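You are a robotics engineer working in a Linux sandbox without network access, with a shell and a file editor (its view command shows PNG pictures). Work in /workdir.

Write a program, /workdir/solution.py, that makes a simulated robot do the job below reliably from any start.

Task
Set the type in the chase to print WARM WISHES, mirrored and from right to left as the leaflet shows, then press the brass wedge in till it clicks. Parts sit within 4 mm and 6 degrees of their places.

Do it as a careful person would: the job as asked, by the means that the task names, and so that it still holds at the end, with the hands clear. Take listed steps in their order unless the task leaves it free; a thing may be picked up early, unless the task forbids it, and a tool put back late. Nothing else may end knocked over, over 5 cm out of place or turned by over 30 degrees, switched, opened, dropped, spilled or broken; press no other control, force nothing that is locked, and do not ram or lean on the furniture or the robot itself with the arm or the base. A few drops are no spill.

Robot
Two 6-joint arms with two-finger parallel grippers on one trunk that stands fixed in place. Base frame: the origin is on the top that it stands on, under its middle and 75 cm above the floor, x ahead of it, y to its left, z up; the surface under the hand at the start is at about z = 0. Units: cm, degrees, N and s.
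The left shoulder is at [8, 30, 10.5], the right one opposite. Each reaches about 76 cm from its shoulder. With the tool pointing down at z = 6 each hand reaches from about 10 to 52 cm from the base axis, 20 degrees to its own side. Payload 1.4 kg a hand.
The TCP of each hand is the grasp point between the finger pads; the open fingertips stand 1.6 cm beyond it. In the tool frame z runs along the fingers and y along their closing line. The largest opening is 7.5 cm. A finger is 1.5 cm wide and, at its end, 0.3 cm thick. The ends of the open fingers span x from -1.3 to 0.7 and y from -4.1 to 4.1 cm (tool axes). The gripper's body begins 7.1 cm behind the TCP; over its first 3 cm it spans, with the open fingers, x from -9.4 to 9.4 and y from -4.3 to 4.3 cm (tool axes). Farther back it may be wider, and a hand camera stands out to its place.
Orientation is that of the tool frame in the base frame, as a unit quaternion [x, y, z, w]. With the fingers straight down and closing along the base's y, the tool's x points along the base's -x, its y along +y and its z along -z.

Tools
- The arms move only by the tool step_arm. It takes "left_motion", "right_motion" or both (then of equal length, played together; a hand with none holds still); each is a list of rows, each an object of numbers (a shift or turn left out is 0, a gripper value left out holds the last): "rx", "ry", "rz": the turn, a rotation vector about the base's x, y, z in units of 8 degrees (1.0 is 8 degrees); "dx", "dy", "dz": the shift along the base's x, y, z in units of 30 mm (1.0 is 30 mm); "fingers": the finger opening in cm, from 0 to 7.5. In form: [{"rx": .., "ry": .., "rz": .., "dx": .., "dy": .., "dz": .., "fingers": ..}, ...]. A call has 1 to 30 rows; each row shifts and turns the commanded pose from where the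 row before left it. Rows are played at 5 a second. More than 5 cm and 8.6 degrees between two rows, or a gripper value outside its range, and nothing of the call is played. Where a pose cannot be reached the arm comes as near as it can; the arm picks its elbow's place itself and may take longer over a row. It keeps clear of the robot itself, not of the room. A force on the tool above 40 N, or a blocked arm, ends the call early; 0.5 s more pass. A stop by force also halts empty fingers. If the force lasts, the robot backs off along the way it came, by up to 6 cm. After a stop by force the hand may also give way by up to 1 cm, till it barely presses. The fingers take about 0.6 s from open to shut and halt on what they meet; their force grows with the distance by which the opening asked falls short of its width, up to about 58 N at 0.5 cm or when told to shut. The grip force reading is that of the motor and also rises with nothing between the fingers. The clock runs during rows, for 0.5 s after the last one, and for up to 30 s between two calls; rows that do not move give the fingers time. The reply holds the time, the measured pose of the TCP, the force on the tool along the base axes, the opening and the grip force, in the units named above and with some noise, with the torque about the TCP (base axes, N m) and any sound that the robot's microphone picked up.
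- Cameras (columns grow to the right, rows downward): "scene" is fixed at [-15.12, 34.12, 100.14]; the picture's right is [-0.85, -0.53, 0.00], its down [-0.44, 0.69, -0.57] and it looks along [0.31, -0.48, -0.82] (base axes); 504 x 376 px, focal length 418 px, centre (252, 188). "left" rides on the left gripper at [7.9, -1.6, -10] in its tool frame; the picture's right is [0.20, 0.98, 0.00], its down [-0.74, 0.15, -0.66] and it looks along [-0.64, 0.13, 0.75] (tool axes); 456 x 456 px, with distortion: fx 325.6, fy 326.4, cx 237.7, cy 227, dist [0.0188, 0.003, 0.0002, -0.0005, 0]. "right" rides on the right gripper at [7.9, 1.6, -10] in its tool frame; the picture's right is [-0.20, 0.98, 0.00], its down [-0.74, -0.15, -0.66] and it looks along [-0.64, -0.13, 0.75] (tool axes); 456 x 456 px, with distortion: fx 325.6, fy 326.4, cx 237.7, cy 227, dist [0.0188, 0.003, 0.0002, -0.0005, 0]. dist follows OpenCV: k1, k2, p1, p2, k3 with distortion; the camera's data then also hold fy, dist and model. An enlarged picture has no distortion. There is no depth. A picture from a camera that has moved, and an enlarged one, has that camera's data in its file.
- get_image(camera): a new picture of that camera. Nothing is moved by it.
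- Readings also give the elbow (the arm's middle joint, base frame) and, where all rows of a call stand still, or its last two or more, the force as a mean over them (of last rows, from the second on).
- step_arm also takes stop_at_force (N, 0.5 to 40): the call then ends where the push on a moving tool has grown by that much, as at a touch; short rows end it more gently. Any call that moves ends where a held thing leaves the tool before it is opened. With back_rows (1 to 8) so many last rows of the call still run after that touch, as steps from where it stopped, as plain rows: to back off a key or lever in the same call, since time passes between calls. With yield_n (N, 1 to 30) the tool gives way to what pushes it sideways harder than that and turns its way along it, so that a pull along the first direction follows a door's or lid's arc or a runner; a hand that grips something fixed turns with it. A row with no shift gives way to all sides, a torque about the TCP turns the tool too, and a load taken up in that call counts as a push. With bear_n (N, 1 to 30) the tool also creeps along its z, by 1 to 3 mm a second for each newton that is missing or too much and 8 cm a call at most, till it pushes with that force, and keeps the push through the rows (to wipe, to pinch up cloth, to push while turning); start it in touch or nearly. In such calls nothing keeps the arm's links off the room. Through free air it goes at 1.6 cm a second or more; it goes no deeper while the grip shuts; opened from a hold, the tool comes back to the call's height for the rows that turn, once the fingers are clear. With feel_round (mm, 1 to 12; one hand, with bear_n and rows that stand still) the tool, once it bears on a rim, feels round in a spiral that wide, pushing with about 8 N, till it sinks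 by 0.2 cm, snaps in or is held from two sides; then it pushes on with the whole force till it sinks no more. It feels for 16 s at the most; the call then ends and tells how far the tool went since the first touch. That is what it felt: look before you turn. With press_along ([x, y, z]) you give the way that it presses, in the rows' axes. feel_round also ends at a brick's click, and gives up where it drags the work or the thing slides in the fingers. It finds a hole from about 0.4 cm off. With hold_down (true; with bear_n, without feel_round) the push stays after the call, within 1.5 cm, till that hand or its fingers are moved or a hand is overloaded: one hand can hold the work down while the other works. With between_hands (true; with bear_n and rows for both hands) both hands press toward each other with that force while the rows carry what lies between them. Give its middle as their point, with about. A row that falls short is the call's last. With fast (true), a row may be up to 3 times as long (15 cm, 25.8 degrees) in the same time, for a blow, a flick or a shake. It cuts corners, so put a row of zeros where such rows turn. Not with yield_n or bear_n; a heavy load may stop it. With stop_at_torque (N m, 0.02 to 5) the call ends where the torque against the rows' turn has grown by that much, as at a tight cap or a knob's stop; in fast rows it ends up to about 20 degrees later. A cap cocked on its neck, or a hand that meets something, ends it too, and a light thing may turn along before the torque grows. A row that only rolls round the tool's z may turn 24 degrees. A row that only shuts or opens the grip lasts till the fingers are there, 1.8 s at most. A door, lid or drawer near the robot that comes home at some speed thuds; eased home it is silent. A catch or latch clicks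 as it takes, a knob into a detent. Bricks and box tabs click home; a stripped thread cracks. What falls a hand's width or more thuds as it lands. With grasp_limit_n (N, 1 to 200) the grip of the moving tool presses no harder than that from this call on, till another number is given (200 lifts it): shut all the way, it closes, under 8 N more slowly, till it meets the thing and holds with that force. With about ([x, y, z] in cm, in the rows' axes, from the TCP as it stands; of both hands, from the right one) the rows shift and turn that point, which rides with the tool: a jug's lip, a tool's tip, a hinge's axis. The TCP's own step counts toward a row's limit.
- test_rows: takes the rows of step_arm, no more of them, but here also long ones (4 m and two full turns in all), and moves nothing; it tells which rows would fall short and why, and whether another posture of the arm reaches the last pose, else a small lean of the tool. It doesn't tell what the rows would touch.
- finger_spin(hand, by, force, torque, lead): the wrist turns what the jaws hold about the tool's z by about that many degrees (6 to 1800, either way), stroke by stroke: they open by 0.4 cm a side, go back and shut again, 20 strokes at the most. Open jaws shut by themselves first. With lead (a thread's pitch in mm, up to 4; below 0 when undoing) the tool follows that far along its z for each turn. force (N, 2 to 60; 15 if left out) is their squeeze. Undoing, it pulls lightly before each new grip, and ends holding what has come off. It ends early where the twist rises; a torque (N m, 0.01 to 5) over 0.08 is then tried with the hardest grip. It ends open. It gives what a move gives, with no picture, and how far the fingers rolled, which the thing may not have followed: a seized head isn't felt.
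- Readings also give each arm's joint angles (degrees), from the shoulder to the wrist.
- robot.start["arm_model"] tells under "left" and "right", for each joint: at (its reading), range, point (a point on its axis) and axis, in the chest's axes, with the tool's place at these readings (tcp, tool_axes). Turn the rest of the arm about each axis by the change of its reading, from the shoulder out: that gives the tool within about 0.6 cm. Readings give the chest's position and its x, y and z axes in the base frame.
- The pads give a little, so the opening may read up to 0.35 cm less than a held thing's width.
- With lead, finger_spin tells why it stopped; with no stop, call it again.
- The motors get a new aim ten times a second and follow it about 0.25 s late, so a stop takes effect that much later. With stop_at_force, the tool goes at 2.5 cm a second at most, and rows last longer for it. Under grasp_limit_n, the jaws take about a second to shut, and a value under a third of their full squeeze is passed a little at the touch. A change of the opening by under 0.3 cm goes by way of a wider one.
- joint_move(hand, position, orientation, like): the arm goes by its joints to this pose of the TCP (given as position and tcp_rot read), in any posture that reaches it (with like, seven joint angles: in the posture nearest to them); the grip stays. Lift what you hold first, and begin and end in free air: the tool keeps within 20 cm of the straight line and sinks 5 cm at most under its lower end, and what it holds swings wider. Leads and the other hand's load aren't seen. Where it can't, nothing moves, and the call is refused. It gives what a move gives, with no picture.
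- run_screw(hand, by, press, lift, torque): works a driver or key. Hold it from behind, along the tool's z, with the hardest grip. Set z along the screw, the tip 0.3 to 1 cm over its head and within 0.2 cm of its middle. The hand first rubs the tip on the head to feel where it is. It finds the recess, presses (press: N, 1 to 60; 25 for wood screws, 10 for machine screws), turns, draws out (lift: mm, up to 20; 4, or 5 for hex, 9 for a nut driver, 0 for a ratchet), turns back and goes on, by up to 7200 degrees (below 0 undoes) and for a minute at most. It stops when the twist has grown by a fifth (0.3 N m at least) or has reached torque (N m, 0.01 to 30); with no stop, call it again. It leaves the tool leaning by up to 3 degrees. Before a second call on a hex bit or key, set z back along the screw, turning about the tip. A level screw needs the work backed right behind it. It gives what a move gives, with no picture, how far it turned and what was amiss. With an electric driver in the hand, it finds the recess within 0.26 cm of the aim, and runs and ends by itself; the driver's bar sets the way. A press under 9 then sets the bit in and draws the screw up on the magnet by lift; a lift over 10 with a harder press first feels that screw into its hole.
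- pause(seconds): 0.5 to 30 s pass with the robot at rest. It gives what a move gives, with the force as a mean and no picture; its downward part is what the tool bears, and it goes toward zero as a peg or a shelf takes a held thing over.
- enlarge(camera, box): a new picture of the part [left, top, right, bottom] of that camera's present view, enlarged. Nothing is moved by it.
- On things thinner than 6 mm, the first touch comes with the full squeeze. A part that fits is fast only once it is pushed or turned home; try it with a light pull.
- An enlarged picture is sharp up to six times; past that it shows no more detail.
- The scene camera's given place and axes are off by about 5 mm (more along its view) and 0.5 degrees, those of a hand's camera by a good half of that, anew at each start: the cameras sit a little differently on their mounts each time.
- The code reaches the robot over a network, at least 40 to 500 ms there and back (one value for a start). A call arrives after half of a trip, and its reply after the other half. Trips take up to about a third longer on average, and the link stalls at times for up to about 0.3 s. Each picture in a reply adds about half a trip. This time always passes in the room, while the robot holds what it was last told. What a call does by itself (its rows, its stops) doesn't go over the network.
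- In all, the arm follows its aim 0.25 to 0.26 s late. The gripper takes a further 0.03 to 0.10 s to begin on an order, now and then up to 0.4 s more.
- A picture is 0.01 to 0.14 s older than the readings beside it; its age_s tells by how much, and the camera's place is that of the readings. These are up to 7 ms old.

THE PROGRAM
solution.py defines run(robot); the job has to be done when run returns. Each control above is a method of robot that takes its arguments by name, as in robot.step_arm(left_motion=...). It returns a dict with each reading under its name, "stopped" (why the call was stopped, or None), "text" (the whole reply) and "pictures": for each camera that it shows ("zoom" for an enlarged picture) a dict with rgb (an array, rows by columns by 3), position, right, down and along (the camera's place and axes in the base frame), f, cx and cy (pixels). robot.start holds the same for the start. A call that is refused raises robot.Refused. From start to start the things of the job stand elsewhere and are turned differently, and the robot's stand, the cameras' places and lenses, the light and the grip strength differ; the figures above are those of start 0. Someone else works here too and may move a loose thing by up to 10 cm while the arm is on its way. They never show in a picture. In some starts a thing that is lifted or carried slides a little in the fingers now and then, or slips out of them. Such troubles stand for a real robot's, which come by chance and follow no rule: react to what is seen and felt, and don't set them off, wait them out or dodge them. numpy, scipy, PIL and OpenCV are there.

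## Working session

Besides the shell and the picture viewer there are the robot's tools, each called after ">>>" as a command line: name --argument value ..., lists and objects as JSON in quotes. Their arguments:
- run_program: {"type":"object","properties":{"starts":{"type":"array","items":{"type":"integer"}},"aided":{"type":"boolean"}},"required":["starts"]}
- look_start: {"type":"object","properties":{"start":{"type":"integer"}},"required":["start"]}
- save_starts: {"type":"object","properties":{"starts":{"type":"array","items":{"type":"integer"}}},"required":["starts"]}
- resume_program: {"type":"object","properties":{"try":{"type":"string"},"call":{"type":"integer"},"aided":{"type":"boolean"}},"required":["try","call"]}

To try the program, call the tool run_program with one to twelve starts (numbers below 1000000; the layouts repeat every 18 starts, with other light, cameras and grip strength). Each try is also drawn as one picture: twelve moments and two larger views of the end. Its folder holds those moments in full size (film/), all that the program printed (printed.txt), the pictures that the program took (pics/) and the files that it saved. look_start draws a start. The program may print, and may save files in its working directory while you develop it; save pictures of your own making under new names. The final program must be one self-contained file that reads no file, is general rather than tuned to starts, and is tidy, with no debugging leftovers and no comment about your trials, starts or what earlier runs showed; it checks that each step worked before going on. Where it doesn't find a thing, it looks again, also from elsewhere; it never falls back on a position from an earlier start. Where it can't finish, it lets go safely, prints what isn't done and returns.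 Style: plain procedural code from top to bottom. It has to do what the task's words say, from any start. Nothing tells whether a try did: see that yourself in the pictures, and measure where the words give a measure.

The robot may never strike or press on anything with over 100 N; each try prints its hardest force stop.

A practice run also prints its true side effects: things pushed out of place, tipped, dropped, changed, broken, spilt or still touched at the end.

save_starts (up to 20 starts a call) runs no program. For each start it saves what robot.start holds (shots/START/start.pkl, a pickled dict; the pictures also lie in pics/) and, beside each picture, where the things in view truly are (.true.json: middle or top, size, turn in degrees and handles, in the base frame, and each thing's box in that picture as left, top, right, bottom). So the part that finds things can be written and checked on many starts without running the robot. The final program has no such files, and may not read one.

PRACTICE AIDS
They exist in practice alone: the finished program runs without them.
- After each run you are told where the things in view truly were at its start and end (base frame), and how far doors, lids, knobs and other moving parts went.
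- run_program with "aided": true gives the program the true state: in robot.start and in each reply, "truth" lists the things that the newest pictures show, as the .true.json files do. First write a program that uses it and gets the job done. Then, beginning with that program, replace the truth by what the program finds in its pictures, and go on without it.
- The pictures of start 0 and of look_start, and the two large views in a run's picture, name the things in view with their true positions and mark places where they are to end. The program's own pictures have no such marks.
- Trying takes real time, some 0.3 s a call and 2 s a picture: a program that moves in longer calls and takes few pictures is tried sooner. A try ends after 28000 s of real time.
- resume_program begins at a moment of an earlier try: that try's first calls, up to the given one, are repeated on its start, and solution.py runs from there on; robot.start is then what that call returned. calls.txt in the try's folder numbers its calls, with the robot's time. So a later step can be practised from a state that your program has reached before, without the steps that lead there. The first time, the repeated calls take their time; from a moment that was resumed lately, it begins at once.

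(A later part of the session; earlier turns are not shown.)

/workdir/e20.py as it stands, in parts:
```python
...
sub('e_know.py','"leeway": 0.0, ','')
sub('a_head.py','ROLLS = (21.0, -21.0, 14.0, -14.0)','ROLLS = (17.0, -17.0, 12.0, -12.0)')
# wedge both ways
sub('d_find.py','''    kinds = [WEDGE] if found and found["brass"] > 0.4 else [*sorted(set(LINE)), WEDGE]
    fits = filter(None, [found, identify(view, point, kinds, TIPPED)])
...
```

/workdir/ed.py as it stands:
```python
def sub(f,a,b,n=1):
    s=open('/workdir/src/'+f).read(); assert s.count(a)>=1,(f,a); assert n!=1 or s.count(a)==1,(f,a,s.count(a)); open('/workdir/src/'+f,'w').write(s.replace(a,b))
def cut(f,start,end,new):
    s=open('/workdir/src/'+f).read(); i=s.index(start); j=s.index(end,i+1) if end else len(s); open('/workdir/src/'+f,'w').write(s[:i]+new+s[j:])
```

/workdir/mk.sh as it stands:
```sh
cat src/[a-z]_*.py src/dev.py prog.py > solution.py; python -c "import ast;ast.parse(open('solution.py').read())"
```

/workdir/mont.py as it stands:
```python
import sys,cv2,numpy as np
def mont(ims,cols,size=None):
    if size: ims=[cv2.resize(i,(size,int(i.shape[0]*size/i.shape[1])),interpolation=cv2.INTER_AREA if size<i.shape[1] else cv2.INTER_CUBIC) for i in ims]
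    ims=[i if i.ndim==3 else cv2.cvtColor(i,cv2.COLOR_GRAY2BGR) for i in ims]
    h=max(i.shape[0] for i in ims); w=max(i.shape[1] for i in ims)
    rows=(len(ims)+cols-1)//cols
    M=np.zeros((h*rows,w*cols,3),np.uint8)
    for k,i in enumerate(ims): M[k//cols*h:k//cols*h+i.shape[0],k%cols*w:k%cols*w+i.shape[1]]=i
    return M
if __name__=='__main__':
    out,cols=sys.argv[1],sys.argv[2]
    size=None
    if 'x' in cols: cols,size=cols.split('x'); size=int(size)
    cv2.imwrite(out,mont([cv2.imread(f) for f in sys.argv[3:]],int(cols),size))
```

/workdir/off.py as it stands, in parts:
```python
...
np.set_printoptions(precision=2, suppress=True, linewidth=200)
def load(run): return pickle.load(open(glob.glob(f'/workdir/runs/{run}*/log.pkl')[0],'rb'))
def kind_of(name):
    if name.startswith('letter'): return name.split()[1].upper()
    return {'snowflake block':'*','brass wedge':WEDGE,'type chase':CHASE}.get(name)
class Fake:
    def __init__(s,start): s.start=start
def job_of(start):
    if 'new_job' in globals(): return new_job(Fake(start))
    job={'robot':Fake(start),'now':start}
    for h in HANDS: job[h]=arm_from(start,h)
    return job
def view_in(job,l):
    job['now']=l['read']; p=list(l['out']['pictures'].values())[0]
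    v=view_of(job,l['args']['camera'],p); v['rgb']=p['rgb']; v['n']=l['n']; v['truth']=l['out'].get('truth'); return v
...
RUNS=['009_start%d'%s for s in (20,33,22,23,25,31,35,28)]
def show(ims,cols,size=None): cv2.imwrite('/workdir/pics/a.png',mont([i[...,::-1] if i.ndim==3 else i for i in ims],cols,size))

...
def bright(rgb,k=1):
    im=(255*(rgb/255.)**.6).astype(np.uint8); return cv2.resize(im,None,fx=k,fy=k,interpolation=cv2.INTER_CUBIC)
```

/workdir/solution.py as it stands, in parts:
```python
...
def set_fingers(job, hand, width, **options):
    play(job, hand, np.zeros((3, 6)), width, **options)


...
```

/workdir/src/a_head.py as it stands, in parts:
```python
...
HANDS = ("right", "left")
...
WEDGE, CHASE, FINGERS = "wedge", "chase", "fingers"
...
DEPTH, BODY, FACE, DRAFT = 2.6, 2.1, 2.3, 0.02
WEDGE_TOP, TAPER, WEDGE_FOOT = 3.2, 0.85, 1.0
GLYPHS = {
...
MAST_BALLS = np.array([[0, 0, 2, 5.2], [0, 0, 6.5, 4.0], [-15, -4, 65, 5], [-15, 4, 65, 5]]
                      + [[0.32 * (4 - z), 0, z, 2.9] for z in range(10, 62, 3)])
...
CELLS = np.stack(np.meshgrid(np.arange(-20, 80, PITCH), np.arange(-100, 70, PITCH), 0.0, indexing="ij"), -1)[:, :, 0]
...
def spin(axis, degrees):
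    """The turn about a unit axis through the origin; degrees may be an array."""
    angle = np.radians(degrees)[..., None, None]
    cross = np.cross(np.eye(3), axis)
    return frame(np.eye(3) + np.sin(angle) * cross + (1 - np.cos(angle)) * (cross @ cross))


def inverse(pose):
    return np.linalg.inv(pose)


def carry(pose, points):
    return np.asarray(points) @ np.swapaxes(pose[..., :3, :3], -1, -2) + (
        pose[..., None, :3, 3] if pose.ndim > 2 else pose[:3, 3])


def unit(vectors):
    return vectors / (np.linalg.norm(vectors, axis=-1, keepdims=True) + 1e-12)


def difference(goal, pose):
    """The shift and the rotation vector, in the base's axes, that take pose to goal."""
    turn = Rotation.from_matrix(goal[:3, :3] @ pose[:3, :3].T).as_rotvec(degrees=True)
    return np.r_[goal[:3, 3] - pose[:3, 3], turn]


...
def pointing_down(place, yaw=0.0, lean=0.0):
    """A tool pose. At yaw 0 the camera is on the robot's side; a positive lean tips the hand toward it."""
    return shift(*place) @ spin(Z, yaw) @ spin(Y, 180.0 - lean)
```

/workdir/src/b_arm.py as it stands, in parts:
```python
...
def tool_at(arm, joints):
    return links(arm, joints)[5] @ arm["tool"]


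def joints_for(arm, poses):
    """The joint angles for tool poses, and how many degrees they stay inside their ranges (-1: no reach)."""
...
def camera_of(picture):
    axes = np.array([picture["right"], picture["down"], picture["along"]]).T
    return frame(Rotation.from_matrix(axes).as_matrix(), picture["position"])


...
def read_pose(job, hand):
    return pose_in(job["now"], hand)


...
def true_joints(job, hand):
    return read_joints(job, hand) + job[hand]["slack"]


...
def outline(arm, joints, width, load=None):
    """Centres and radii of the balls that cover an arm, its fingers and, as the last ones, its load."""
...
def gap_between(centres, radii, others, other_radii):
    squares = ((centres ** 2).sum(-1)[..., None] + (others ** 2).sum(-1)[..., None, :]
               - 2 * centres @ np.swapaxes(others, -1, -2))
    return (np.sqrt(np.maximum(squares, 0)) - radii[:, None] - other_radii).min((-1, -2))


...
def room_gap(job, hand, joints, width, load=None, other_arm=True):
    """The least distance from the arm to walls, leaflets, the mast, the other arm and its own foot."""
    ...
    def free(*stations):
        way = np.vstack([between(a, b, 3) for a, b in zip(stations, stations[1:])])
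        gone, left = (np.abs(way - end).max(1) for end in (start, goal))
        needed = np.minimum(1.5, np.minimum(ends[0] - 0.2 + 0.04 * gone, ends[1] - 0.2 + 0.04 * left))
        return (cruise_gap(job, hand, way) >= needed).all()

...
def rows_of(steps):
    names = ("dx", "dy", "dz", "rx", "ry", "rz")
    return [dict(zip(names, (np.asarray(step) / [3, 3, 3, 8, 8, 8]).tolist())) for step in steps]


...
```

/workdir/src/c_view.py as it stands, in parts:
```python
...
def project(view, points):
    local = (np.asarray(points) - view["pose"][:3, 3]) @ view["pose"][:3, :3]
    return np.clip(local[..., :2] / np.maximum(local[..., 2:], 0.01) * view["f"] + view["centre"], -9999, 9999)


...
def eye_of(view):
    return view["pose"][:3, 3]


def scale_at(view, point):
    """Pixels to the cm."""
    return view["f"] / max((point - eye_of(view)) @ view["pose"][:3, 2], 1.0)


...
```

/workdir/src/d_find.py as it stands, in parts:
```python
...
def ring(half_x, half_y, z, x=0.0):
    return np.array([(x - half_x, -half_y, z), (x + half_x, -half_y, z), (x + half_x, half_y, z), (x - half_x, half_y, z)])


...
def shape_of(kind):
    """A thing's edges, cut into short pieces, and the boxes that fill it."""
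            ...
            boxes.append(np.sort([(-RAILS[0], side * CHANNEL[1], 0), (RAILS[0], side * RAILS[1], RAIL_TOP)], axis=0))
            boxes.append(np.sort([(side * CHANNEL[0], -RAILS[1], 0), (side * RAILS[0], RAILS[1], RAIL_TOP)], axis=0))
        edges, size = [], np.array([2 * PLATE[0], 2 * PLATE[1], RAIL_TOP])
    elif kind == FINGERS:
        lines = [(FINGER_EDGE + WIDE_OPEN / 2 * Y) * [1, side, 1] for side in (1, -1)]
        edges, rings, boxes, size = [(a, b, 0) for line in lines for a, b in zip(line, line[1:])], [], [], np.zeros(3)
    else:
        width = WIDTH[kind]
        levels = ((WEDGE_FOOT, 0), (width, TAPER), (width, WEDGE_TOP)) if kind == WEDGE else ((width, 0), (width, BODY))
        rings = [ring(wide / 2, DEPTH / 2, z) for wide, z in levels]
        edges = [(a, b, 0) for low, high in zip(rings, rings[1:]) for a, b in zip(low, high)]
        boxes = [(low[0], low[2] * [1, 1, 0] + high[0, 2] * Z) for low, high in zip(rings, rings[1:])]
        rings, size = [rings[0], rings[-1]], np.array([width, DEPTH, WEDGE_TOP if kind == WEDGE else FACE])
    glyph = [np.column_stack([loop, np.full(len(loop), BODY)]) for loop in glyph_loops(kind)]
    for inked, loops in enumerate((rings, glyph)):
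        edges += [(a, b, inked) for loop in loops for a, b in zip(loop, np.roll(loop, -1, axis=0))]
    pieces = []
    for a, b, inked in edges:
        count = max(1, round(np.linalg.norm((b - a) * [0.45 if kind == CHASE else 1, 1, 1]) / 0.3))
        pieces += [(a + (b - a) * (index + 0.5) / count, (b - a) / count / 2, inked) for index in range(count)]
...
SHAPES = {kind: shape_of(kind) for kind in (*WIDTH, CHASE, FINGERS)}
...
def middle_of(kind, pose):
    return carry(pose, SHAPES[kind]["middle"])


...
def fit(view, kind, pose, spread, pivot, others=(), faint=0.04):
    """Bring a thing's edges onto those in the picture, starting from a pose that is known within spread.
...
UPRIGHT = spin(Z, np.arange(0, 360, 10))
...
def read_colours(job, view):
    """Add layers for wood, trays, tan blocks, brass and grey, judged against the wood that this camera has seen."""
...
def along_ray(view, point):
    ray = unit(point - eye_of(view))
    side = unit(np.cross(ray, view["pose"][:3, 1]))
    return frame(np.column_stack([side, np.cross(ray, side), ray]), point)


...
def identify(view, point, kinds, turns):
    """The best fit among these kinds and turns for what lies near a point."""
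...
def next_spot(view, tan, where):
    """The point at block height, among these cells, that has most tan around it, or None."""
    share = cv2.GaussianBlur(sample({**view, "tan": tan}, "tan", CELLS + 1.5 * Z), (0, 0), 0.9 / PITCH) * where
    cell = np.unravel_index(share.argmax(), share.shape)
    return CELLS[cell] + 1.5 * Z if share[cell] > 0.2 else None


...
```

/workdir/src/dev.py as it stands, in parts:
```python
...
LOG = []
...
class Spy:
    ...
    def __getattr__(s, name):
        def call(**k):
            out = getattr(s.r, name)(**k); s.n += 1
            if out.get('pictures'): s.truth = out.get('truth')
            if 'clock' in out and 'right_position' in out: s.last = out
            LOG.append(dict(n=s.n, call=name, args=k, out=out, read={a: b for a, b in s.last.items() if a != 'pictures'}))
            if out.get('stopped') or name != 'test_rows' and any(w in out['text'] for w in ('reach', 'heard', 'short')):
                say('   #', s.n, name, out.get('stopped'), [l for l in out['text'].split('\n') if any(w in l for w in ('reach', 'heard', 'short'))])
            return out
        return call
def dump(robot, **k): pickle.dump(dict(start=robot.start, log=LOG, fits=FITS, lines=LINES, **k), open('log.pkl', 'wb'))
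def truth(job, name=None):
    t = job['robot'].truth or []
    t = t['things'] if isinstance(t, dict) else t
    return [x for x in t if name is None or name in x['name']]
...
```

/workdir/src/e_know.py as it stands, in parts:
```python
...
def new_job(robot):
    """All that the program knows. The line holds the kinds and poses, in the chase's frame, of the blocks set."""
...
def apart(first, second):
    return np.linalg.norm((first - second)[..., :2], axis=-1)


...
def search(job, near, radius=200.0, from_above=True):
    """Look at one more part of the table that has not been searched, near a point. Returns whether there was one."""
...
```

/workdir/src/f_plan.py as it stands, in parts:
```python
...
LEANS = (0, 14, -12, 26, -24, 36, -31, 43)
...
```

```bash
cd /workdir && cat > t33.py <<'E'
from off import *
import off; off.say=print
c=[]
for f in sorted(glob.glob('runs/0[01]*/log.pkl'))+sorted(glob.glob('runs/020*/log.pkl')):
    try: d=pickle.load(open(f,'rb'))
    except Exception: continue
    for l in d['log']:
        o=l['out']
        if not o.get('pictures') or not o.get('truth') or l['args'].get('camera') in(None,'scene'): continue
        p=list(o['pictures'].values())[0]; t=o['truth']; t=t['things'] if isinstance(t,dict) else t
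        for x in t:
            if 'wedge' in x['name']:
                v={'pose':camera_of(p),'f':p['f'],'centre':np.array([p['cx'],p['cy']])}; P=np.array(x['centre']); q=project(v,P); s=scale_at(v,P)
                if (q>60).all() and (q<400).all() and s>16: c.append((s,f,l['n'],np.degrees(np.arccos(unit(eye_of(v)-P)[2])),x['tilt'],q,p['rgb']))
c.sort(key=lambda a:-a[0]); print(len(c)); seen=set(); ims=[]
for s,f,n,sl,tl,q,rgb in c:
    if (f,int(sl/12)) in seen: continue
    seen.add((f,int(sl/12))); print(round(s),f,n,round(sl),tl)
    ims.append(cv2.warpAffine(bright(rgb),np.float32([[45/s,0,150-q[0]*45/s],[0,45/s,150-q[1]*45/s]]),(300,300),flags=cv2.INTER_CUBIC))
    if len(ims)==8: break
show(ims,4)
E
python t33.py
```

```text
Traceback (most recent call last):
  File "/workdir/t33.py", line 8, in <module>
    o=l['out']
      ~^^^^^^^
KeyError: 'out'
```

View /workdir/pics/a.png

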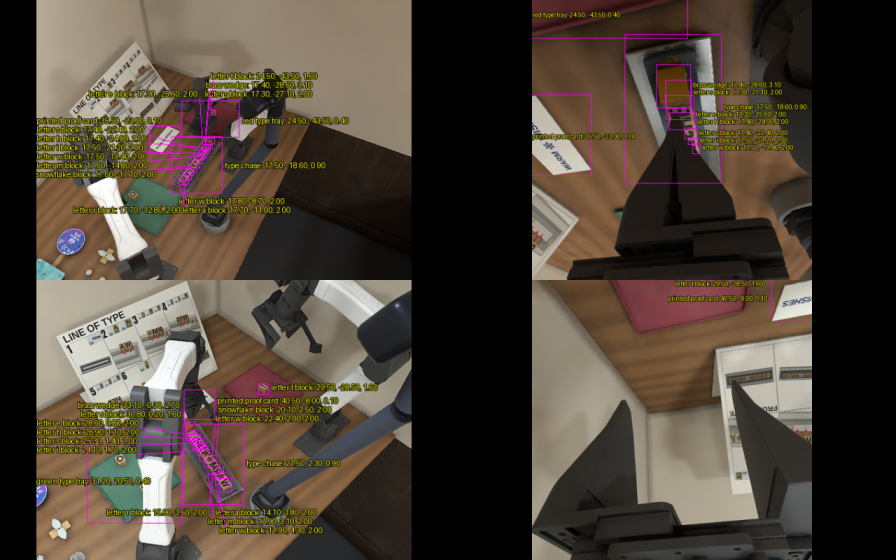

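```bash
cd /workdir && sed -i "s/o=l\['out'\]/o=l.get('out',{})/; s/for l in d\['log'\]:/for l in d.get('log',[]):/" t33.py && python t33.py 2>&1 | tail -10
```

```text
33
71 runs/008_start0/log.pkl 28 1 0
71 runs/008_start9/log.pkl 22 0 0
58 runs/008_start9/log.pkl 25 26 0
58 runs/008_start0/log.pkl 40 26 0
47 runs/008_start0/log.pkl 37 62 0
47 runs/008_start9/log.pkl 34 62 0
38 runs/009_start20/log.pkl 37 33 0
38 runs/009_start20/log.pkl 41 20 0
```

View /workdir/pics/a.png

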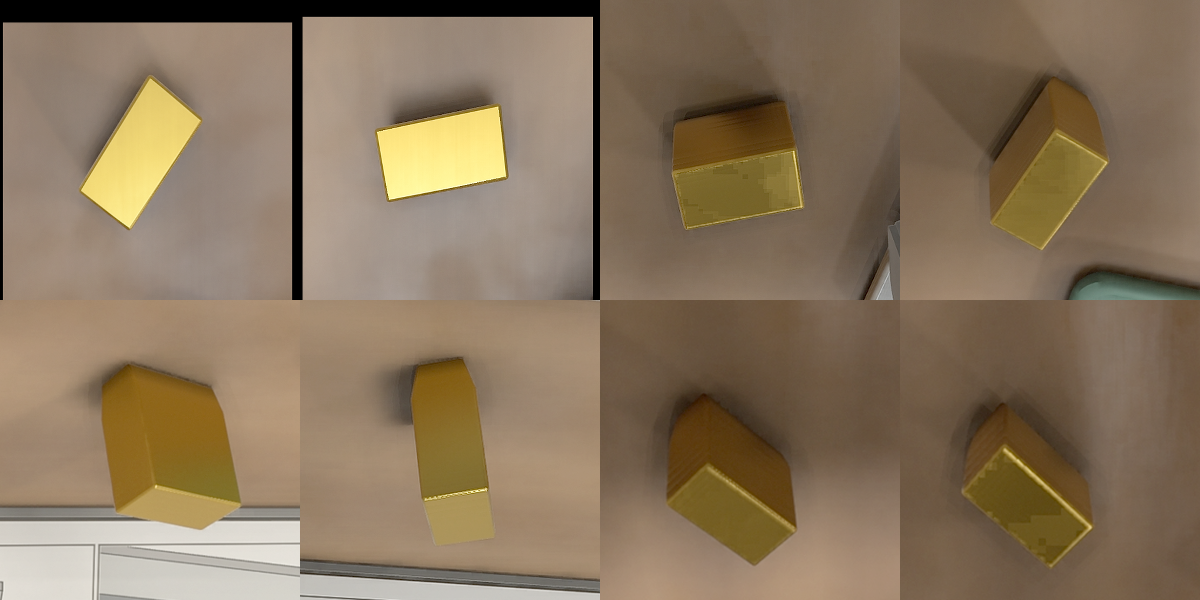

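```bash
cd /workdir && python - <<'E'
from ed import *
sub('a_head.py','WEDGE_TOP, TAPER, WEDGE_FOOT = 3.2, 0.85, 1.0','WEDGE_TOP, WEDGE_RINGS = 3.2, ((1.0, 2.3, 0.0), (1.4, 2.6, 0.85), (1.34, 2.54, 3.18))')
sub('d_find.py','''        levels = ((WEDGE_FOOT, 0), (width, TAPER), (width, WEDGE_TOP)) if kind == WEDGE else ((width, 0), (width, BODY))
        rings = [ring(wide / 2, DEPTH / 2, z) for wide, z in levels]''','''        levels = WEDGE_RINGS if kind == WEDGE else ((width, DEPTH, 0), (width, DEPTH, BODY))
        rings = [ring(wide / 2, deep / 2, z) for wide, deep, z in levels]''')
sub('d_find.py','boxes = [(low[0], low[2] * [1, 1, 0] + high[0, 2] * Z) for low, high in zip(rings, rings[1:])]','boxes = [(np.maximum(low[0], high[0] * (X + Y)), np.minimum(high[2], low[2] + 9 * Z)) for low, high in zip(rings, rings[1:])]')
E
cat > t34.py <<'E'
from off import *
import off; off.say=print
V=[]
for f in ['008_start0','008_start9']+RUNS:
    d=load(f); job=job_of(d['start'])
    for l in d['log']:
        o=l.get('out',{})
        if not o.get('pictures') or not o.get('truth') or l['args'].get('camera') in(None,'scene'): continue
        t=o['truth']; t=t['things'] if isinstance(t,dict) else t
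        for x in t:
            if 'wedge' in x['name'] and x['tilt']==0:
                v=view_in(job,l); P=np.array(x['centre']); q=project(v,P)
                if (q>60).all() and (q<400).all() and scale_at(v,P)>25:
                    read_colours(job,v); s=next_spot(v,v['brass'],apart(CELLS,P)<4)
                    r=s is not None and identify(v,s,[WEDGE],UPRIGHT)
                    if r and r['body']>.65: V.append((v,r['pose']))
print(len(V)); pickle.dump(V,open('/tmp/V.pkl','wb'))
def total(p):
    off.WEDGE_RINGS=((p[0],p[1],0),(p[2],p[3],p[4]),(p[5],p[6],3.18)); SHAPES[WEDGE]=shape_of(WEDGE)
    R=[fit(v,WEDGE,pose,np.array([.15,.15,1,4,4,4]),along_ray(v,middle_of(WEDGE,pose))) for v,pose in V]
    return np.mean([r['body'] for r in R]),np.mean([r['pose'][2,3] for r in R]),np.std([r['pose'][2,3] for r in R])
print('old',total([1,2.6,1.4,2.6,.85,1.4,2.6]))
p=[1,2.3,1.37,2.57,.85,1.34,2.54]
for i,vals in ((1,(2.1,2.2,2.3,2.4,2.5)),(0,(.85,.92,1,1.08)),(4,(.65,.75,.85,.95)),(5,(1.26,1.3,1.34,1.38)),(6,(2.46,2.5,2.54,2.58)),(2,(1.32,1.36,1.4)),(3,(2.52,2.56,2.6))):
    r=[]
    for a in vals: p[i]=a; r.append(total(p))
    p[i]=vals[int(np.argmax([a[0] for a in r]))]; print(i,p[i],np.round([a[0] for a in r],3),np.round([a[1] for a in r],2))
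print(p,total(p))
E
python t34.py
```

```text
19
old (np.float64(0.8772287389952007), np.float64(-0.2992796656995443), np.float64(0.2740806854199751))
1 2.5 [0.81 0.81 0.81 0.82 0.85] [0.07 0.06 0.05 0.05 0.04]
0 0.92 [0.84 0.86 0.85 0.84] [0.06 0.06 0.04 0.07]
4 0.85 [0.84 0.85 0.86 0.85] [0.07 0.06 0.06 0.07]
5 1.38 [0.81 0.82 0.86 0.86] [ 0.23  0.09  0.06 -0.03]
6 2.54 [0.81 0.84 0.86 0.85] [ 0.09  0.03 -0.03 -0.1 ]
2 1.36 [0.85 0.86 0.85] [ 0.02 -0.02 -0.07]
3 2.56 [0.86 0.86 0.84] [ 0.04 -0.01 -0.02]
[0.92, 2.5, 1.36, 2.56, 0.85, 1.38, 2.54] (np.float64(0.8614854841768017), np.float64(-0.01344981351829857), np.float64(0.30410055089008065))
```

```bash
cd /workdir && cat > t35.py <<'E'
from off import *
import off
V=pickle.load(open('/tmp/V.pkl','rb'))
def total(p):
    off.WEDGE_RINGS=p; SHAPES[WEDGE]=shape_of(WEDGE)
    R=[fit(v,WEDGE,pose,np.array([.15,.15,1,4,4,4]),along_ray(v,middle_of(WEDGE,pose))) for v,pose in V]
    return np.round([np.mean([r['body'] for r in R]),np.mean([r['pose'][2,3] for r in R]),np.std([r['pose'][2,3] for r in R])],3)
for p in (((1,2.6,0),(1.4,2.6,.85),(1.4,2.6,3.2)),((.96,2.55,0),(1.36,2.55,.85),(1.36,2.55,3.18)),((.96,2.55,0.02),(1.36,2.55,.85),(1.36,2.55,3.15)),((.92,2.55,0.03),(1.37,2.55,.85),(1.36,2.54,3.17)),((.96,2.58,0.0),(1.38,2.58,.85),(1.36,2.54,3.17)),((.96,2.53,0.05),(1.36,2.53,.85),(1.36,2.53,3.17))): print(p,total(p))
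E
python t35.py; python - <<'E'
import glob,re,numpy as np
np.set_printoptions(precision=2,suppress=True,linewidth=200)
z=[float(re.findall(r'\[(.*?)\]',l)[0].split()[2]) for f in glob.glob('/workdir/runs/020*/out.txt') for l in open(f) if l.startswith('=====') and 'wedge' not in l]
print('letters z',np.percentile(z,[5,25,50,75,95]))
for f in sorted(glob.glob('/workdir/runs/020*/out.txt')):
    cur=[];kind=''
    for l in open(f):
        if l.startswith('====='): kind=l.split()[1]+l.split()[3][0]+l.split()[4]; b=0
        if 'body' in l and '#' in l: b+=1
        if 'follow' in l: cur.append((float(l.split()[1]),float(re.findall(r'\[(.*?)\]',l)[0].split()[2])))
        if 'MISSED' in l or 'final' in l:
            if cur:
                s=-np.sign(cur[0][0]); a=np.array(cur)
                if 'MISS' in l: print(f[18:-8],kind,'b'*b,l.split()[1],a[:,0]*s,'z',a[[0,-1],1])
                else: globals().setdefault('OK',[]).append((a[:,0]*s).max())
            cur=[];b=0
print(np.percentile(OK,[5,25,50,75,95,98,100]))
E
```

```text
((1, 2.6, 0), (1.4, 2.6, 0.85), (1.4, 2.6, 3.2)) [ 0.88 -0.33  0.27]
((0.96, 2.55, 0), (1.36, 2.55, 0.85), (1.36, 2.55, 3.18)) [0.88 0.04 0.29]
((0.96, 2.55, 0.02), (1.36, 2.55, 0.85), (1.36, 2.55, 3.15)) [0.88 0.06 0.29]
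((0.92, 2.55, 0.03), (1.37, 2.55, 0.85), (1.36, 2.54, 3.17)) [0.88 0.07 0.3 ]
((0.96, 2.58, 0.0), (1.38, 2.58, 0.85), (1.36, 2.54, 3.17)) [ 0.86 -0.01  0.3 ]
((0.96, 2.53, 0.05), (1.36, 2.53, 0.85), (1.36, 2.53, 3.17)) [0.88 0.08 0.33]
letters z [0.89 1.1  1.23 1.4  1.77]
start13 Wr-31  -17.0 [-0.48 -0.33 -0.09 -0.08 -0.08 -0.01  0.05  0.02] z [0.09 0.82]
start14 wedgel14  -17.0 [-0.44 -0.18  0.01  0.07  0.72] z [-0.05  0.22]
start14 wedgel14  -17.0 [-0.5  -0.42 -0.19  0.05  0.19  0.36  0.37  0.41] z [0.11 0.35]
start2 Ir26 bbbbb -17.0 [-0.18 -0.18 -0.24 -0.21 -0.01  0.09  0.13  0.05] z [1.88 1.94]
start2 Ir26 bbbbbbb -17.0 [-0.45 -0.45 -0.45 -0.45 -0.36 -0.19 -0.17 -0.18] z [2.27 2.44]
start2 Ir26 bbbbbbb -12.0 [-0.54 -0.54 -0.54 -0.54 -0.53 -0.44 -0.38 -0.58] z [2.09 2.52]
start2 Ir26 bbbbbbb -12.0 [-0.73 -0.73 -0.73 -0.73 -0.73 -0.62 -0.55 -0.68] z [2.19 2.65]
start2 Er0 b -17.0 [-0.48 -0.52 -0.51 -0.51 -0.25 -0.15 -0.08 -0.05] z [0.41 0.64]
start2 Er0 bb -17.0 [-0.58 -0.58 -0.58 -0.58 -0.19 -0.18 -0.11 -0.07] z [0.45 0.65]
start2 Sr0 bbbbb -17.0 [-0.25 -0.25 -0.25 -0.25 -0.21 -0.01  0.05 -0.13] z [2.06 1.9 ]
start2 Sr0 bbbbb -17.0 [-0.36 -0.36 -0.36 -0.36 -0.18 -0.12 -0.03 -0.25] z [1.73 1.61]
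start2 wedger0 bb -17.0 [-0.44 -0.44 -0.44 -0.44 -0.34 -0.26 -0.22 -0.39] z [0.55 0.36]
start2 wedger0 bb -17.0 [-0.33 -0.33 -0.33 -0.33 -0.11 -0.05  0.1  -0.12] z [0.83 0.66]
start2 wedger0  17.0 [-0.4  -0.18  0.04  0.22  0.48  0.58] z [0.08 0.24]
start5 Wr0  17.0 [-0.44 -0.31 -0.27 -0.12 -0.13 -0.15 -0.16 -0.2 ] z [0.13 0.82]
start5 *r-12 bb 17.0 [-0.45 -0.45 -0.44 -0.44 -0.27 -0.31 -0.36 -0.53] z [0.57 0.45]
start5 *r-12  17.0 [-0.47 -0.47 -0.47 -0.47 -0.24 -0.22 -0.25 -0.32] z [0.2  0.36]
start5 Wr0 bb 17.0 [-0.41 -0.41 -0.41 -0.41 -0.23 -0.18 -0.31 -0.41] z [0.51 0.5 ]
start5 Sr0  -17.0 [-0.38 -0.38 -0.13 -0.08 -0.06  0.02  0.09  0.16] z [-0.06 -0.03]
[-0.03  0.02  0.07  0.12  0.23  0.32  0.4 ]
```

```bash
cd /workdir && python - <<'E'
from ed import *
sub('a_head.py','((1.0, 2.3, 0.0), (1.4, 2.6, 0.85), (1.34, 2.54, 3.18))','((0.96, 2.55, 0.0), (1.36, 2.55, 0.85), (1.36, 2.55, 3.18))')
sub('dev.py','''def dump(robot, **k): pickle''','''def dump(robot, **k):
    for l in LOG:
        for p in (l['out'].get('pictures') or {}).values(): p['rgb'] = cv2.imencode('.jpg', p['rgb'], [cv2.IMWRITE_JPEG_QUALITY, 96, cv2.IMWRITE_JPEG_SAMPLING_FACTOR, cv2.IMWRITE_JPEG_SAMPLING_FACTOR_444])[1]
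    pickle''')
s=open('off.py').read().replace('''def load(run): return pickle.load(open(glob.glob(f'/workdir/runs/{run}*/log.pkl')[0],'rb'))''','''def load(run):
    d=pickle.load(open((glob.glob(f'/workdir/runs/{run}/log.pkl')+glob.glob(f'/workdir/runs/{run}*/log.pkl'))[0],'rb'))
    for l in d['log']:
        for p in (l.get('out',{}).get('pictures') or {}).values():
            if p['rgb'].ndim<3: p['rgb']=cv2.imdecode(p['rgb'],1)
    return d''')
open('off.py','w').write(s)
E
grep -h "body\"\|s body" runs/020*/out.txt | sed 's/^ *# [0-9]* //; s/rows\? [0-9, -]*//g; s/[0-9.]* cm//g' | sort | uniq -c | sort -rn | head -4 | cut -c1-420; grep -h "test_rows" runs/020_start2/calls.txt | head -2 | cut -c1-300; grep -m3 -B3 "s body" runs/020_start2/out.txt | cut -c1-200 | head -12; python - <<'E'
from off import *
d=load('020_start12')
for l in d['log']:
    if l['call']=='test_rows': print(l['out']['text'][:400].replace('\n',' | '))
E
```

```text
     22 step_arm None ["right hand out of reach, approached as far as the arm can: (: the arm would meet the robot's body; short by  and 0.0 degrees)"]
     21 step_arm None ["right hand out of reach, approached as far as the arm can: (: the arm would meet the robot's body; short by  and 4.0 degrees)"]
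     20 step_arm None ["right hand out of reach, approached as far as the arm can: (: the arm would meet the robot's body; short by  and 3.0 degrees)"]
     16 step_arm None ["right hand out of reach, approached as far as the arm can: (: the arm would meet the robot's body; short by  and 1.0 degrees)"]
29 79.0 s test_rows
41 94.6 s test_rows
   load sight 0.75 body 0.70 ink 0.47 score 2.61 [ 0.    0.04 -0.04  0.24  1.32  0.09] False
   chase 0.25 sight 0.32 body 0.62 ink 0.00 score 11.79 [-0.08  0.12  0.05 -0.62  0.65  0.38]
      steer [-0.09 -0.32  1.15 -2.66 -0.62 -0.76] [1. 0. 1.]
   # 318 step_arm None ["right hand out of reach, approached as far as the arm can: row 1 (row 1: the arm would meet the robot's body; short by 0.3 cm and 1.0 degrees)"]
      steer [-0.12 -0.31  1.07 -2.13 -0.51 -0.87] [0. 1. 1.]
   # 319 step_arm None ["right hand out of reach, approached as far as the arm can: row 1 (row 1: the arm would meet the robot's body; short by 0.5 cm and 1.0 degrees)"]
      steer [-0.13 -0.31  1.07 -2.13 -0.51 -0.87] [1. 0. 2.]
   # 320 step_arm None ["right hand out of reach, approached as far as the arm can: row 1 (row 1: the arm would meet the robot's body; short by 0.6 cm and 1.0 degrees)"]
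every row is in reach
every row is in reach
every row is in reach
every row is in reach
every row is in reach
every row is in reach
every row is in reach
every row is in reach
every row is in reach
every row is in reach
every row is in reach
```

```bash
cd /workdir && cp prog.py prog_main.py && cat > prog.py <<'E'
def run(robot):
    job=new_job(robot); job['room'][:]=50; rng=np.random.default_rng(int(robot.start['right_position'][2]*1000)); R=[]; t0=time.time()
    while len(R)<450 and time.time()-t0<500:
        hand=HANDS[int(rng.random()<.25)]; arm=job[hand]; sh=arm['points'][0]*(X+Y); sg=np.sign(sh[1])
        if rng.random()<.75: a=rng.uniform(-120,120); end=sh+spin(Z,a)[:3,0]*3; a+=rng.normal()*8
        else: a=sg*rng.uniform(-40,70); end=spin(Z,a)[:3,0]*2
        dirn=spin(Z,a)[:3,0]; z=rng.choice([1.3,3,7.5]); w=float(rng.choice([2.6,4.3,7.5]))
        T=np.array([pointing_down(end+dirn*r+z*Z,yaw,lean)@spin(X,roll) for yaw,lean,roll in [(rng.uniform(0,360),rng.choice(LEANS+(0,0,0)),rng.choice([0,0,17,-17]))] for r in np.arange(24,0,-1.)])
        j,s=joints_for(arm,T); g=room_gap(job,hand,j,w)
        ok=np.cumprod(s>1)>0
        if not ok[0] or g[0]<2 or g[ok].min()>2.5 or np.abs(np.diff(j[ok],axis=0)).max(initial=0)>40: continue
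        T,j=T[ok],j[ok]
        way=tool_at(arm,np.linspace(true_joints(job,hand),j[0],7))[1:-1]
        P=[read_pose(job,hand),*way,*T]; rows=rows_of([difference(b,a) for a,b in zip(P,P[1:])]); rows[0]['fingers']=w
        try: text=robot.test_rows(**{hand+'_motion':rows})['text']
        except robot.Refused as e: text='REFUSED '+str(e)
        R.append(dict(hand=hand,T=T,j=j,w=w,text=text))
    pickle.dump(dict(start=robot.start,R=R),open('probe.pkl','wb')); print(len(R),time.time()-t0)
E
sh mk.sh
```

```text
(no output)
```

>>> run_program --starts '[2,6]' --aided true

```text
start 2: the program ran to its end; ended at 139 s after 450 calls; force stops 0; side effects: none; picture: runs/021_start2/film.png
truly, at the start (base frame, cm): type chase middle [30.4, -25.9, 1.0], turned -2.0 degrees; letter w block middle [51.6, 1.1, 1.2], turned 108.0 degrees; letter a block middle [23.4, -44.5, 1.6], turned -35.0 degrees; letter r block middle [34.0, 8.4, 1.2], turned -112.0 degrees; letter m block middle [35.4, -53.0, 1.6], turned -81.0 degrees; snowflake block middle [26.3, -10.0, 1.2], turned -46.0 degrees; letter w block middle [27.4, -34.6, 1.2], turned -89.0 degrees; letter i block middle [44.3, -16.9, 1.2], turned 12.0 degrees; letter s block middle [32.5, -36.5, 1.2], turned 158.0 degrees; letter h block middle [46.6, -52.3, 1.2], turned 52.0 degrees; letter e block middle [24.5, 15.7, 0.7], turned 76.0 degrees; letter s block middle [10.8, -49.1, 1.2], turned 152.0 degrees; brass wedge middle [34.4, -15.1, 1.6], turned -136.0 degrees; round album tag middle [44.5, 24.0, 1.8], turned -86.0 degrees; printed proof card middle [40.7, -27.4, 0.1], turned -91.0 degrees; snowflake stud middle [32.8, 29.5, 0.4], turned -90.0 degrees
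truly, at the end (base frame, cm): type chase middle [30.4, -25.9, 1.0], turned -2.0 degrees; letter w block middle [51.6, 1.1, 1.2], turned 108.0 degrees; letter a block middle [23.4, -44.5, 1.6], turned -35.0 degrees; letter r block middle [34.0, 8.4, 1.2], turned -112.0 degrees; letter m block middle [35.4, -53.0, 1.6], turned -81.0 degrees; snowflake block middle [26.3, -10.0, 1.2], turned -46.0 degrees; letter w block middle [27.4, -34.6, 1.2], turned -89.0 degrees; letter i block middle [44.3, -16.9, 1.2], turned 12.0 degrees; letter s block middle [32.5, -36.5, 1.2], turned 158.0 degrees; letter h block middle [46.6, -52.3, 1.2], turned 52.0 degrees; letter e block middle [24.5, 15.7, 0.7], turned 76.0 degrees; letter s block middle [10.8, -49.1, 1.2], turned 152.0 degrees; brass wedge middle [34.4, -15.1, 1.6], turned -136.0 degrees; round album tag middle [44.5, 24.0, 1.8], turned -86.0 degrees; printed proof card middle [40.7, -27.4, 0.1], turned -91.0 degrees; snowflake stud middle [32.8, 29.5, 0.4], turned -90.0 degrees
450 149.01811981201172

start 6: the program ran to its end; ended at 56 s after 450 calls; force stops 0; side effects: none; picture: runs/021_start6/film.png
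truly, at the start (base frame, cm): type chase middle [26.5, -3.5, 0.9], turned -90.0 degrees; letter w block middle [40.2, 35.2, 1.2], turned -167.0 degrees; letter a block middle [14.2, -29.0, 1.2], turned 129.0 degrees; letter r block middle [36.2, 1.0, 1.2], turned 0.0 degrees; letter m block middle [30.5, -41.9, 1.2], turned 28.0 degrees; snowflake block middle [30.7, 33.3, 1.2], turned 25.0 degrees; letter w block middle [41.3, 3.7, 1.2], turned -123.0 degrees; letter s block middle [11.2, -13.1, 1.2], turned 56.0 degrees; letter h block middle [16.1, -4.0, 1.2], turned -41.0 degrees; letter e block middle [36.5, -8.5, 1.3], turned 80.0 degrees; letter s block middle [16.1, -19.3, 1.2], turned -98.0 degrees; brass wedge middle [41.8, -3.4, 1.8], turned -21.0 degrees; letter o block middle [35.5, 21.5, 1.6], turned -96.0 degrees; letter t block middle [29.5, -28.5, 1.6], turned -88.0 degrees; red type tray middle [29.5, -28.5, 0.4], turned -90.0 degrees; green type tray middle [29.5, 21.5, 0.4], turned -90.0 degrees
truly, at the end (base frame, cm): type chase middle [26.5, -3.5, 0.9], turned -90.0 degrees; letter w block middle [40.2, 35.2, 1.2], turned -167.0 degrees; letter a block middle [14.2, -29.0, 1.2], turned 129.0 degrees; letter r block middle [36.2, 1.0, 1.2], turned 0.0 degrees; letter m block middle [30.5, -41.9, 1.2], turned 28.0 degrees; snowflake block middle [30.7, 33.3, 1.2], turned 25.0 degrees; letter w block middle [41.3, 3.7, 1.2], turned -123.0 degrees; letter s block middle [11.2, -13.1, 1.2], turned 56.0 degrees; letter h block middle [16.1, -4.0, 1.2], turned -41.0 degrees; letter e block middle [36.5, -8.5, 1.3], turned 80.0 degrees; letter s block middle [16.1, -19.3, 1.2], turned -98.0 degrees; brass wedge middle [41.8, -3.4, 1.8],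 turned -21.0 degrees; letter o block middle [35.5, 21.5, 1.6], turned -96.0 degrees; letter t block middle [29.5, -28.5, 1.6], turned -88.0 degrees; red type tray middle [29.5, -28.5, 0.4], turned -90.0 degrees; green type tray middle [29.5, 21.5, 0.4], turned -90.0 degrees
450 118.5027482509613
```

```bash
cd /workdir && cp prog_main.py prog.py && cat > t36.py <<'E'
from off import *
import re,collections
S=[];C=collections.Counter()
for run in ('021_start2','021_start6'):
    d=pickle.load(open(f'runs/{run}/probe.pkl','rb')); job=job_of(d['start']); job['room'][:]=50
    for r in d['R']:
        m=re.search(r'row (\d+): ([^;]*);',r['text'])
        first=re.search(r'rows? (\d+)',r['text'])
        n=int(first.group(1))-6 if first else 99; why=m.group(2) if m else r['text'][:30]; C[why,n<1]+=1
        if n>=1: S.append(dict(job=job,hand=r['hand'],w=r['w'],j=r['j'],T=r['T'],n=n,why=why))
for k,v in C.most_common(8): print(v,k)
print([r['text'][:330] for r in d['R'] if 'body' in r['text']][0])
pickle.dump(S,open('/tmp/S.pkl','wb'))
own=[];mast=[];free=[]
for s in S:
    c,r=outline(s['job'][s['hand']],s['j'],s['w']); g1=gap_between(c[:,10:],r[10:],c[:,:5],r[:5])+1; g2=gap_between(c,r,MAST_BALLS[:,:3],MAST_BALLS[:,3])
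    if 'body' in s['why']:
        k=s['n']; near=apart(s['T'][k,:3,3],0*X)<apart(s['T'][k,:3,3],s['job'][s['hand']]['points'][0])
        (mast if near else own).append((g2[k] if near else g1[k]))
    elif s['n']==99: free.append((g1.min(),g2.min()))
for n,a in (('own',own),('mast',mast),('free own',[f[0] for f in free]),('free mast',[f[1] for f in free])):
    print(n,len(a),len(a) and np.percentile(a,[0,5,25,50,75,95,100]))
E
python t36.py
```

```text
888 ("the arm would meet the robot's body", False)
8 ("the arm would meet the robot's body", True)
4 ('every row is in reach', False)
right hand would fall short: row 23, 24, 25, 26, 27, 28, 29 (row 23: the arm would meet the robot's body; short by 0.5 cm and 0.0 degrees; no clear posture reaches the last pose from here)
own 702 [-0.08  0.45  0.97  1.83  3.31  6.09  7.87]
mast 186 [-1.75 -1.3  -0.64 -0.04  0.92  7.   12.93]
free own 4 [ 6.52  7.51 11.44 13.19 14.45 17.21 17.89]
free mast 4 [-0.23 -0.14  0.2   0.74  1.44  2.15  2.33]
```

```bash
cd /workdir && cat > t37.py <<'E'
from off import *
S=pickle.load(open('/tmp/S.pkl','rb')); im=np.full((330,1320,3),255,np.uint8)
for s in S:
    if 'body' not in s['why']: continue
    arm=s['job'][s['hand']]; k=s['n']; T=s['T'][k]; sh=arm['points'][0]*(X+Y); sg=-np.sign(sh[1])
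    c,r=outline(arm,s['j'][k],s['w']); own=apart(T[:3,3],0*X)>apart(T[:3,3],sh)
    if own:
        D=np.linalg.norm(c[0,10:,None]-c[0,None,:5],axis=-1)-r[10:,None]-r[:5]; g=D.min()+1
    else: g=gap_between(c,r,MAST_BALLS[:,:3],MAST_BALLS[:,3])[0]
    col=cv2.applyColorMap(np.uint8([[np.clip(g/7,0,1)*255]]),cv2.COLORMAP_JET)[0,0][::-1].tolist()
    p=T[:3,3]; cv2.circle(im,(int(110-sg*p[1]*6),int(220-p[0]*6)),2,col,-1)
    if own:
        q=carry(inverse(T),sh+8*Z); cv2.circle(im,(int(600+q[0]*6),int(165+q[1]*6*sg)),2,col,-1)
        q=c[0,9]-sh; cv2.circle(im,(int(800+np.hypot(*q[:2])*8),int(330-q[2]*8)),2,col,-1)
        cv2.circle(im,(int(1100+s['j'][k][1]*3),int(250-s['j'][k][2]*2)),2,col,-1)
show([im],1)
print(arm['points'],arm['range'])
E
python t37.py
```

```text
[[  6.   -30.01   6.42]
 [  8.   -29.99  10.51]
 [ 19.85 -29.92  34.11]
 [ 45.01 -29.75  35.87]
 [ 48.62 -29.73  28.29]
 [ 44.51 -29.75  24.95]] [[-148.  173.]
 [ -88.  118.]
 [   2.  175.]
 [ -88.   88.]
 [   2.  178.]
 [-118.  118.]]
```

View /workdir/pics/a.png

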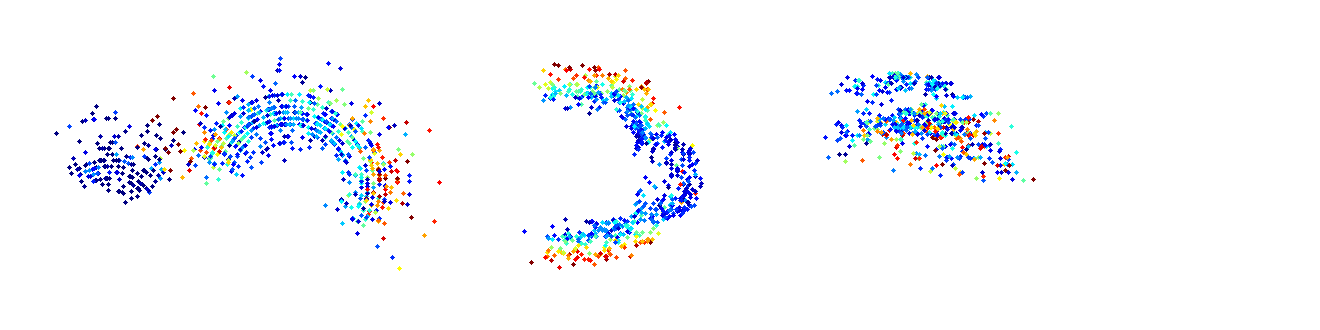

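```bash
cd /workdir && cat > t38.py <<'E'
from off import *
from scipy.optimize import minimize
S=[s for s in pickle.load(open('/tmp/S.pkl','rb')) if 'body' in s['why']]
for wmode in ('own',7.5):
    C=[];SH=[];W=[]
    for s in S:
        arm=s['job'][s['hand']]; k=s['n']; c,r=outline(arm,(s['j'][k]+s['j'][k-1])/2,s['w'] if wmode=='own' else wmode); C.append(c[0]); SH.append(arm['points'][0]*(X+Y)); W.append(s['w'])
    C=np.array(C);SH=np.array(SH);W=np.array(W)
    own=gap_between(C[:,10:],r[10:],C[:,:5],r[:5]); mast=gap_between(C,r,MAST_BALLS[:,:3],MAST_BALLS[:,3])
    def gaps(p):
        L=C[:,10:]-SH[:,None]-[p[0],0,0]; b=np.array([p[1],p[2],p[3]])
        plate=(np.linalg.norm(L-np.clip(L,-b,b),axis=-1)-r[10:]).min(1)-p[4]
        return np.array([plate,own-p[5],mast-p[6]])
    res=min((minimize(lambda p:np.abs(gaps(p).min(0)).mean(),[0,3.6,10,h,1,.5,0],method='Nelder-Mead',options=dict(maxfev=900)) for h in (.5,2.,5.)),key=lambda r:r.fun)
    g=gaps(res.x); print(wmode,res.x,round(res.fun,2))
    for i in range(3): m=g.argmin(0)==i; print('  ',m.sum(),np.percentile(g[i][m],[0,5,25,50,75,95,100]),[round(np.median(g[i][m&(W==w)]),2) for w in (2.6,4.3,7.5)])
E
python t38.py
```

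```text
own [-0.02 10.09 14.59 10.01 -1.5   0.03  0.01] 0.35
   566 [-1.7  -0.41 -0.    0.    0.1   0.8   1.94] [np.float64(0.0), np.float64(0.0), np.float64(0.0)]
   159 [-0.72 -0.48 -0.17 -0.    0.28  0.7   0.9 ] [np.float64(-0.03), np.float64(0.04), np.float64(-0.0)]
   163 [-1.34 -0.93 -0.28  0.18  0.93  2.21  2.48] [np.float64(0.93), np.float64(0.38), np.float64(-0.15)]
7.5 [ -0.02 114.93 388.23   1.57  -0.48   0.23  -0.31] 0.28
   470 [-0.92 -0.52 -0.2  -0.    0.12  0.32  3.83] [np.float64(-0.0), np.float64(-0.0), np.float64(-0.0)]
   332 [-0.92 -0.53 -0.25 -0.    0.3   0.95  3.18] [np.float64(0.02), np.float64(0.0), np.float64(-0.03)]
   86 [-0.86 -0.68 -0.35  0.    0.29  0.85  1.22] [np.float64(0.09), np.float64(-0.07), np.float64(-0.03)]
```

```bash
cd /workdir && cat > t38.py <<'E'
from off import *
from scipy.optimize import minimize
S=[s for s in pickle.load(open('/tmp/S.pkl','rb')) if 'body' in s['why']]
for wmode in ('own',7.5):
    C=[];SH=[];W=[]
    for back in (0,3):
      for s in S:
        arm=s['job'][s['hand']]; k=s['n']; c,r=outline(arm,(s['j'][max(k-back,0)]+s['j'][max(0,k-1-back)])/2,s['w'] if wmode=='own' else wmode); C.append(c[0]); SH.append(arm['points'][0]*(X+Y)); W.append(s['w'])
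    C=np.array(C);SH=np.array(SH);N=len(S);W=np.array(W)[:N]
    own=gap_between(C[:,10:],r[10:],C[:,:5],r[:5]); mast=gap_between(C,r,MAST_BALLS[:,:3],MAST_BALLS[:,3])
    def gaps(p):
        L=C[:,10:]-SH[:,None]-[p[0],0,0]; b=np.array([p[1],p[2],p[3]])
        plate=(np.linalg.norm(L-np.clip(L,-b,b),axis=-1)-r[10:]).min(1)-p[4]**2
        return np.array([plate,own-p[5],mast-p[6]])
    def loss(p): g=gaps(p).min(0); return np.abs(g[:N]).mean()+np.clip(1.5-g[N:],0,9).mean()
    res=min((minimize(loss,[0,3.6,10,h,1,.5,0],method='Nelder-Mead',options=dict(maxfev=700)) for h in (.5,2.,5.)),key=lambda r:r.fun)
    g=gaps(res.x)[:,:N]; print(wmode,res.x,round(res.fun,2))
    for i in range(3): m=g.argmin(0)==i; print('  ',m.sum(),np.percentile(g[i][m],[0,5,25,50,75,95,100]),np.array([np.median(g[i][m&(W==w)]) for w in (2.6,4.3,7.5)]))
E
python t38.py
```

```text
own [ 0.    3.74 11.15  5.6  -0.    0.4   0.  ] 0.75
   301 [-1.61 -0.78 -0.3   0.23  0.89  1.54  2.55] [ 0.89  0.3  -0.25]
   421 [-1.1  -0.68 -0.31  0.05  0.67  1.9   2.4 ] [ 0.39  0.37 -0.12]
   166 [-1.33 -0.91 -0.27  0.23  0.94  2.25  2.55] [ 1.06  0.4  -0.13]
7.5 [-0.01  2.36  9.14  4.53  1.18  0.26 -0.01] 0.41
   301 [-1.61 -0.76 -0.21  0.1   0.42  0.78  1.29] [0.05 0.03 0.18]
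   420 [-0.95 -0.54 -0.22  0.05  0.39  0.72  1.34] [0.14 0.   0.04]
   167 [-1.15 -0.88 -0.38 -0.08  0.25  0.61  0.96] [ 0.06 -0.11 -0.12]
```

```bash
cd /workdir && cp runs/021_start2/solution.py solution.py && python - <<'E'
s=open('/workdir/solution.py').read()
s=s.replace("    while len(R)<450 and","    [set_fingers(job,h,2.6) for h in HANDS]\n    while len(R)<250 and")
open('/workdir/solution.py','w').write(s)
E
```

```text
(no output)
```

>>> run_program --starts '[6]' --aided true

```text
start 6: the program ran to its end; ended at 34 s after 252 calls; force stops 0; side effects: none; picture: runs/022_start6/film.png
truly, at the start (base frame, cm): type chase middle [26.5, -3.5, 0.9], turned -90.0 degrees; letter w block middle [40.2, 35.2, 1.2], turned -167.0 degrees; letter a block middle [14.2, -29.0, 1.2], turned 129.0 degrees; letter r block middle [36.2, 1.0, 1.2], turned 0.0 degrees; letter m block middle [30.5, -41.9, 1.2], turned 28.0 degrees; snowflake block middle [30.7, 33.3, 1.2], turned 25.0 degrees; letter w block middle [41.3, 3.7, 1.2], turned -123.0 degrees; letter s block middle [11.2, -13.1, 1.2], turned 56.0 degrees; letter h block middle [16.1, -4.0, 1.2], turned -41.0 degrees; letter e block middle [36.5, -8.5, 1.3], turned 80.0 degrees; letter s block middle [16.1, -19.3, 1.2], turned -98.0 degrees; brass wedge middle [41.8, -3.4, 1.8], turned -21.0 degrees; letter o block middle [35.5, 21.5, 1.6], turned -96.0 degrees; letter t block middle [29.5, -28.5, 1.6], turned -88.0 degrees; red type tray middle [29.5, -28.5, 0.4], turned -90.0 degrees; green type tray middle [29.5, 21.5, 0.4], turned -90.0 degrees
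truly, at the end (base frame, cm): type chase middle [26.5, -3.5, 0.9], turned -90.0 degrees; letter w block middle [40.2, 35.2, 1.2], turned -167.0 degrees; letter a block middle [14.2, -29.0, 1.2], turned 129.0 degrees; letter r block middle [36.2, 1.0, 1.2], turned 0.0 degrees; letter m block middle [30.5, -41.9, 1.2], turned 28.0 degrees; snowflake block middle [30.7, 33.3, 1.2], turned 25.0 degrees; letter w block middle [41.3, 3.7, 1.2], turned -123.0 degrees; letter s block middle [11.2, -13.1, 1.2], turned 56.0 degrees; letter h block middle [16.1, -4.0, 1.2], turned -41.0 degrees; letter e block middle [36.5, -8.5, 1.3], turned 80.0 degrees; letter s block middle [16.1, -19.3, 1.2], turned -98.0 degrees; brass wedge middle [41.8, -3.4, 1.8], turned -21.0 degrees; letter o block middle [35.5, 21.5, 1.6], turned -96.0 degrees; letter t block middle [29.5, -28.5, 1.6], turned -88.0 degrees; red type tray middle [29.5, -28.5, 0.4], turned -90.0 degrees; green type tray middle [29.5, 21.5, 0.4], turned -90.0 degrees
250 63.6998610496521
```

```bash
cd /workdir && sed -i "s/('021_start2','021_start6')/('022_start6',)/" t36.py && python t36.py >/dev/null; sed -i "s/for wmode in ('own',7.5)/for wmode in (2.6,7.5)/" t38.py; python t38.py
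```

```text
2.6 [-0.    1.98  8.98  4.32  1.26  0.2  -0.02] 0.41
   73 [-1.35 -0.85 -0.07  0.11  0.47  0.81  1.26] [0.   0.06 0.33]
   125 [-0.88 -0.66 -0.17  0.05  0.38  0.69  1.22] [ 0.04  0.09 -0.01]
   48 [-1.12 -1.   -0.52 -0.11  0.24  0.47  0.74] [ 0.2  -0.46 -0.05]
7.5 [ 0.01  2.97  8.86  4.18  0.01 -0.41  0.  ] 0.94
   70 [-0.91 -0.67 -0.35  0.06  0.77  1.59  2.03] [-0.1  -0.1   0.45]
   127 [-2.06 -1.7  -0.79  0.31  0.72  1.34  2.31] [ 0.55  0.32 -0.02]
   49 [-2.86 -2.58 -1.97 -0.97 -0.21  0.62  0.75] [-0.74 -1.51 -0.73]
```

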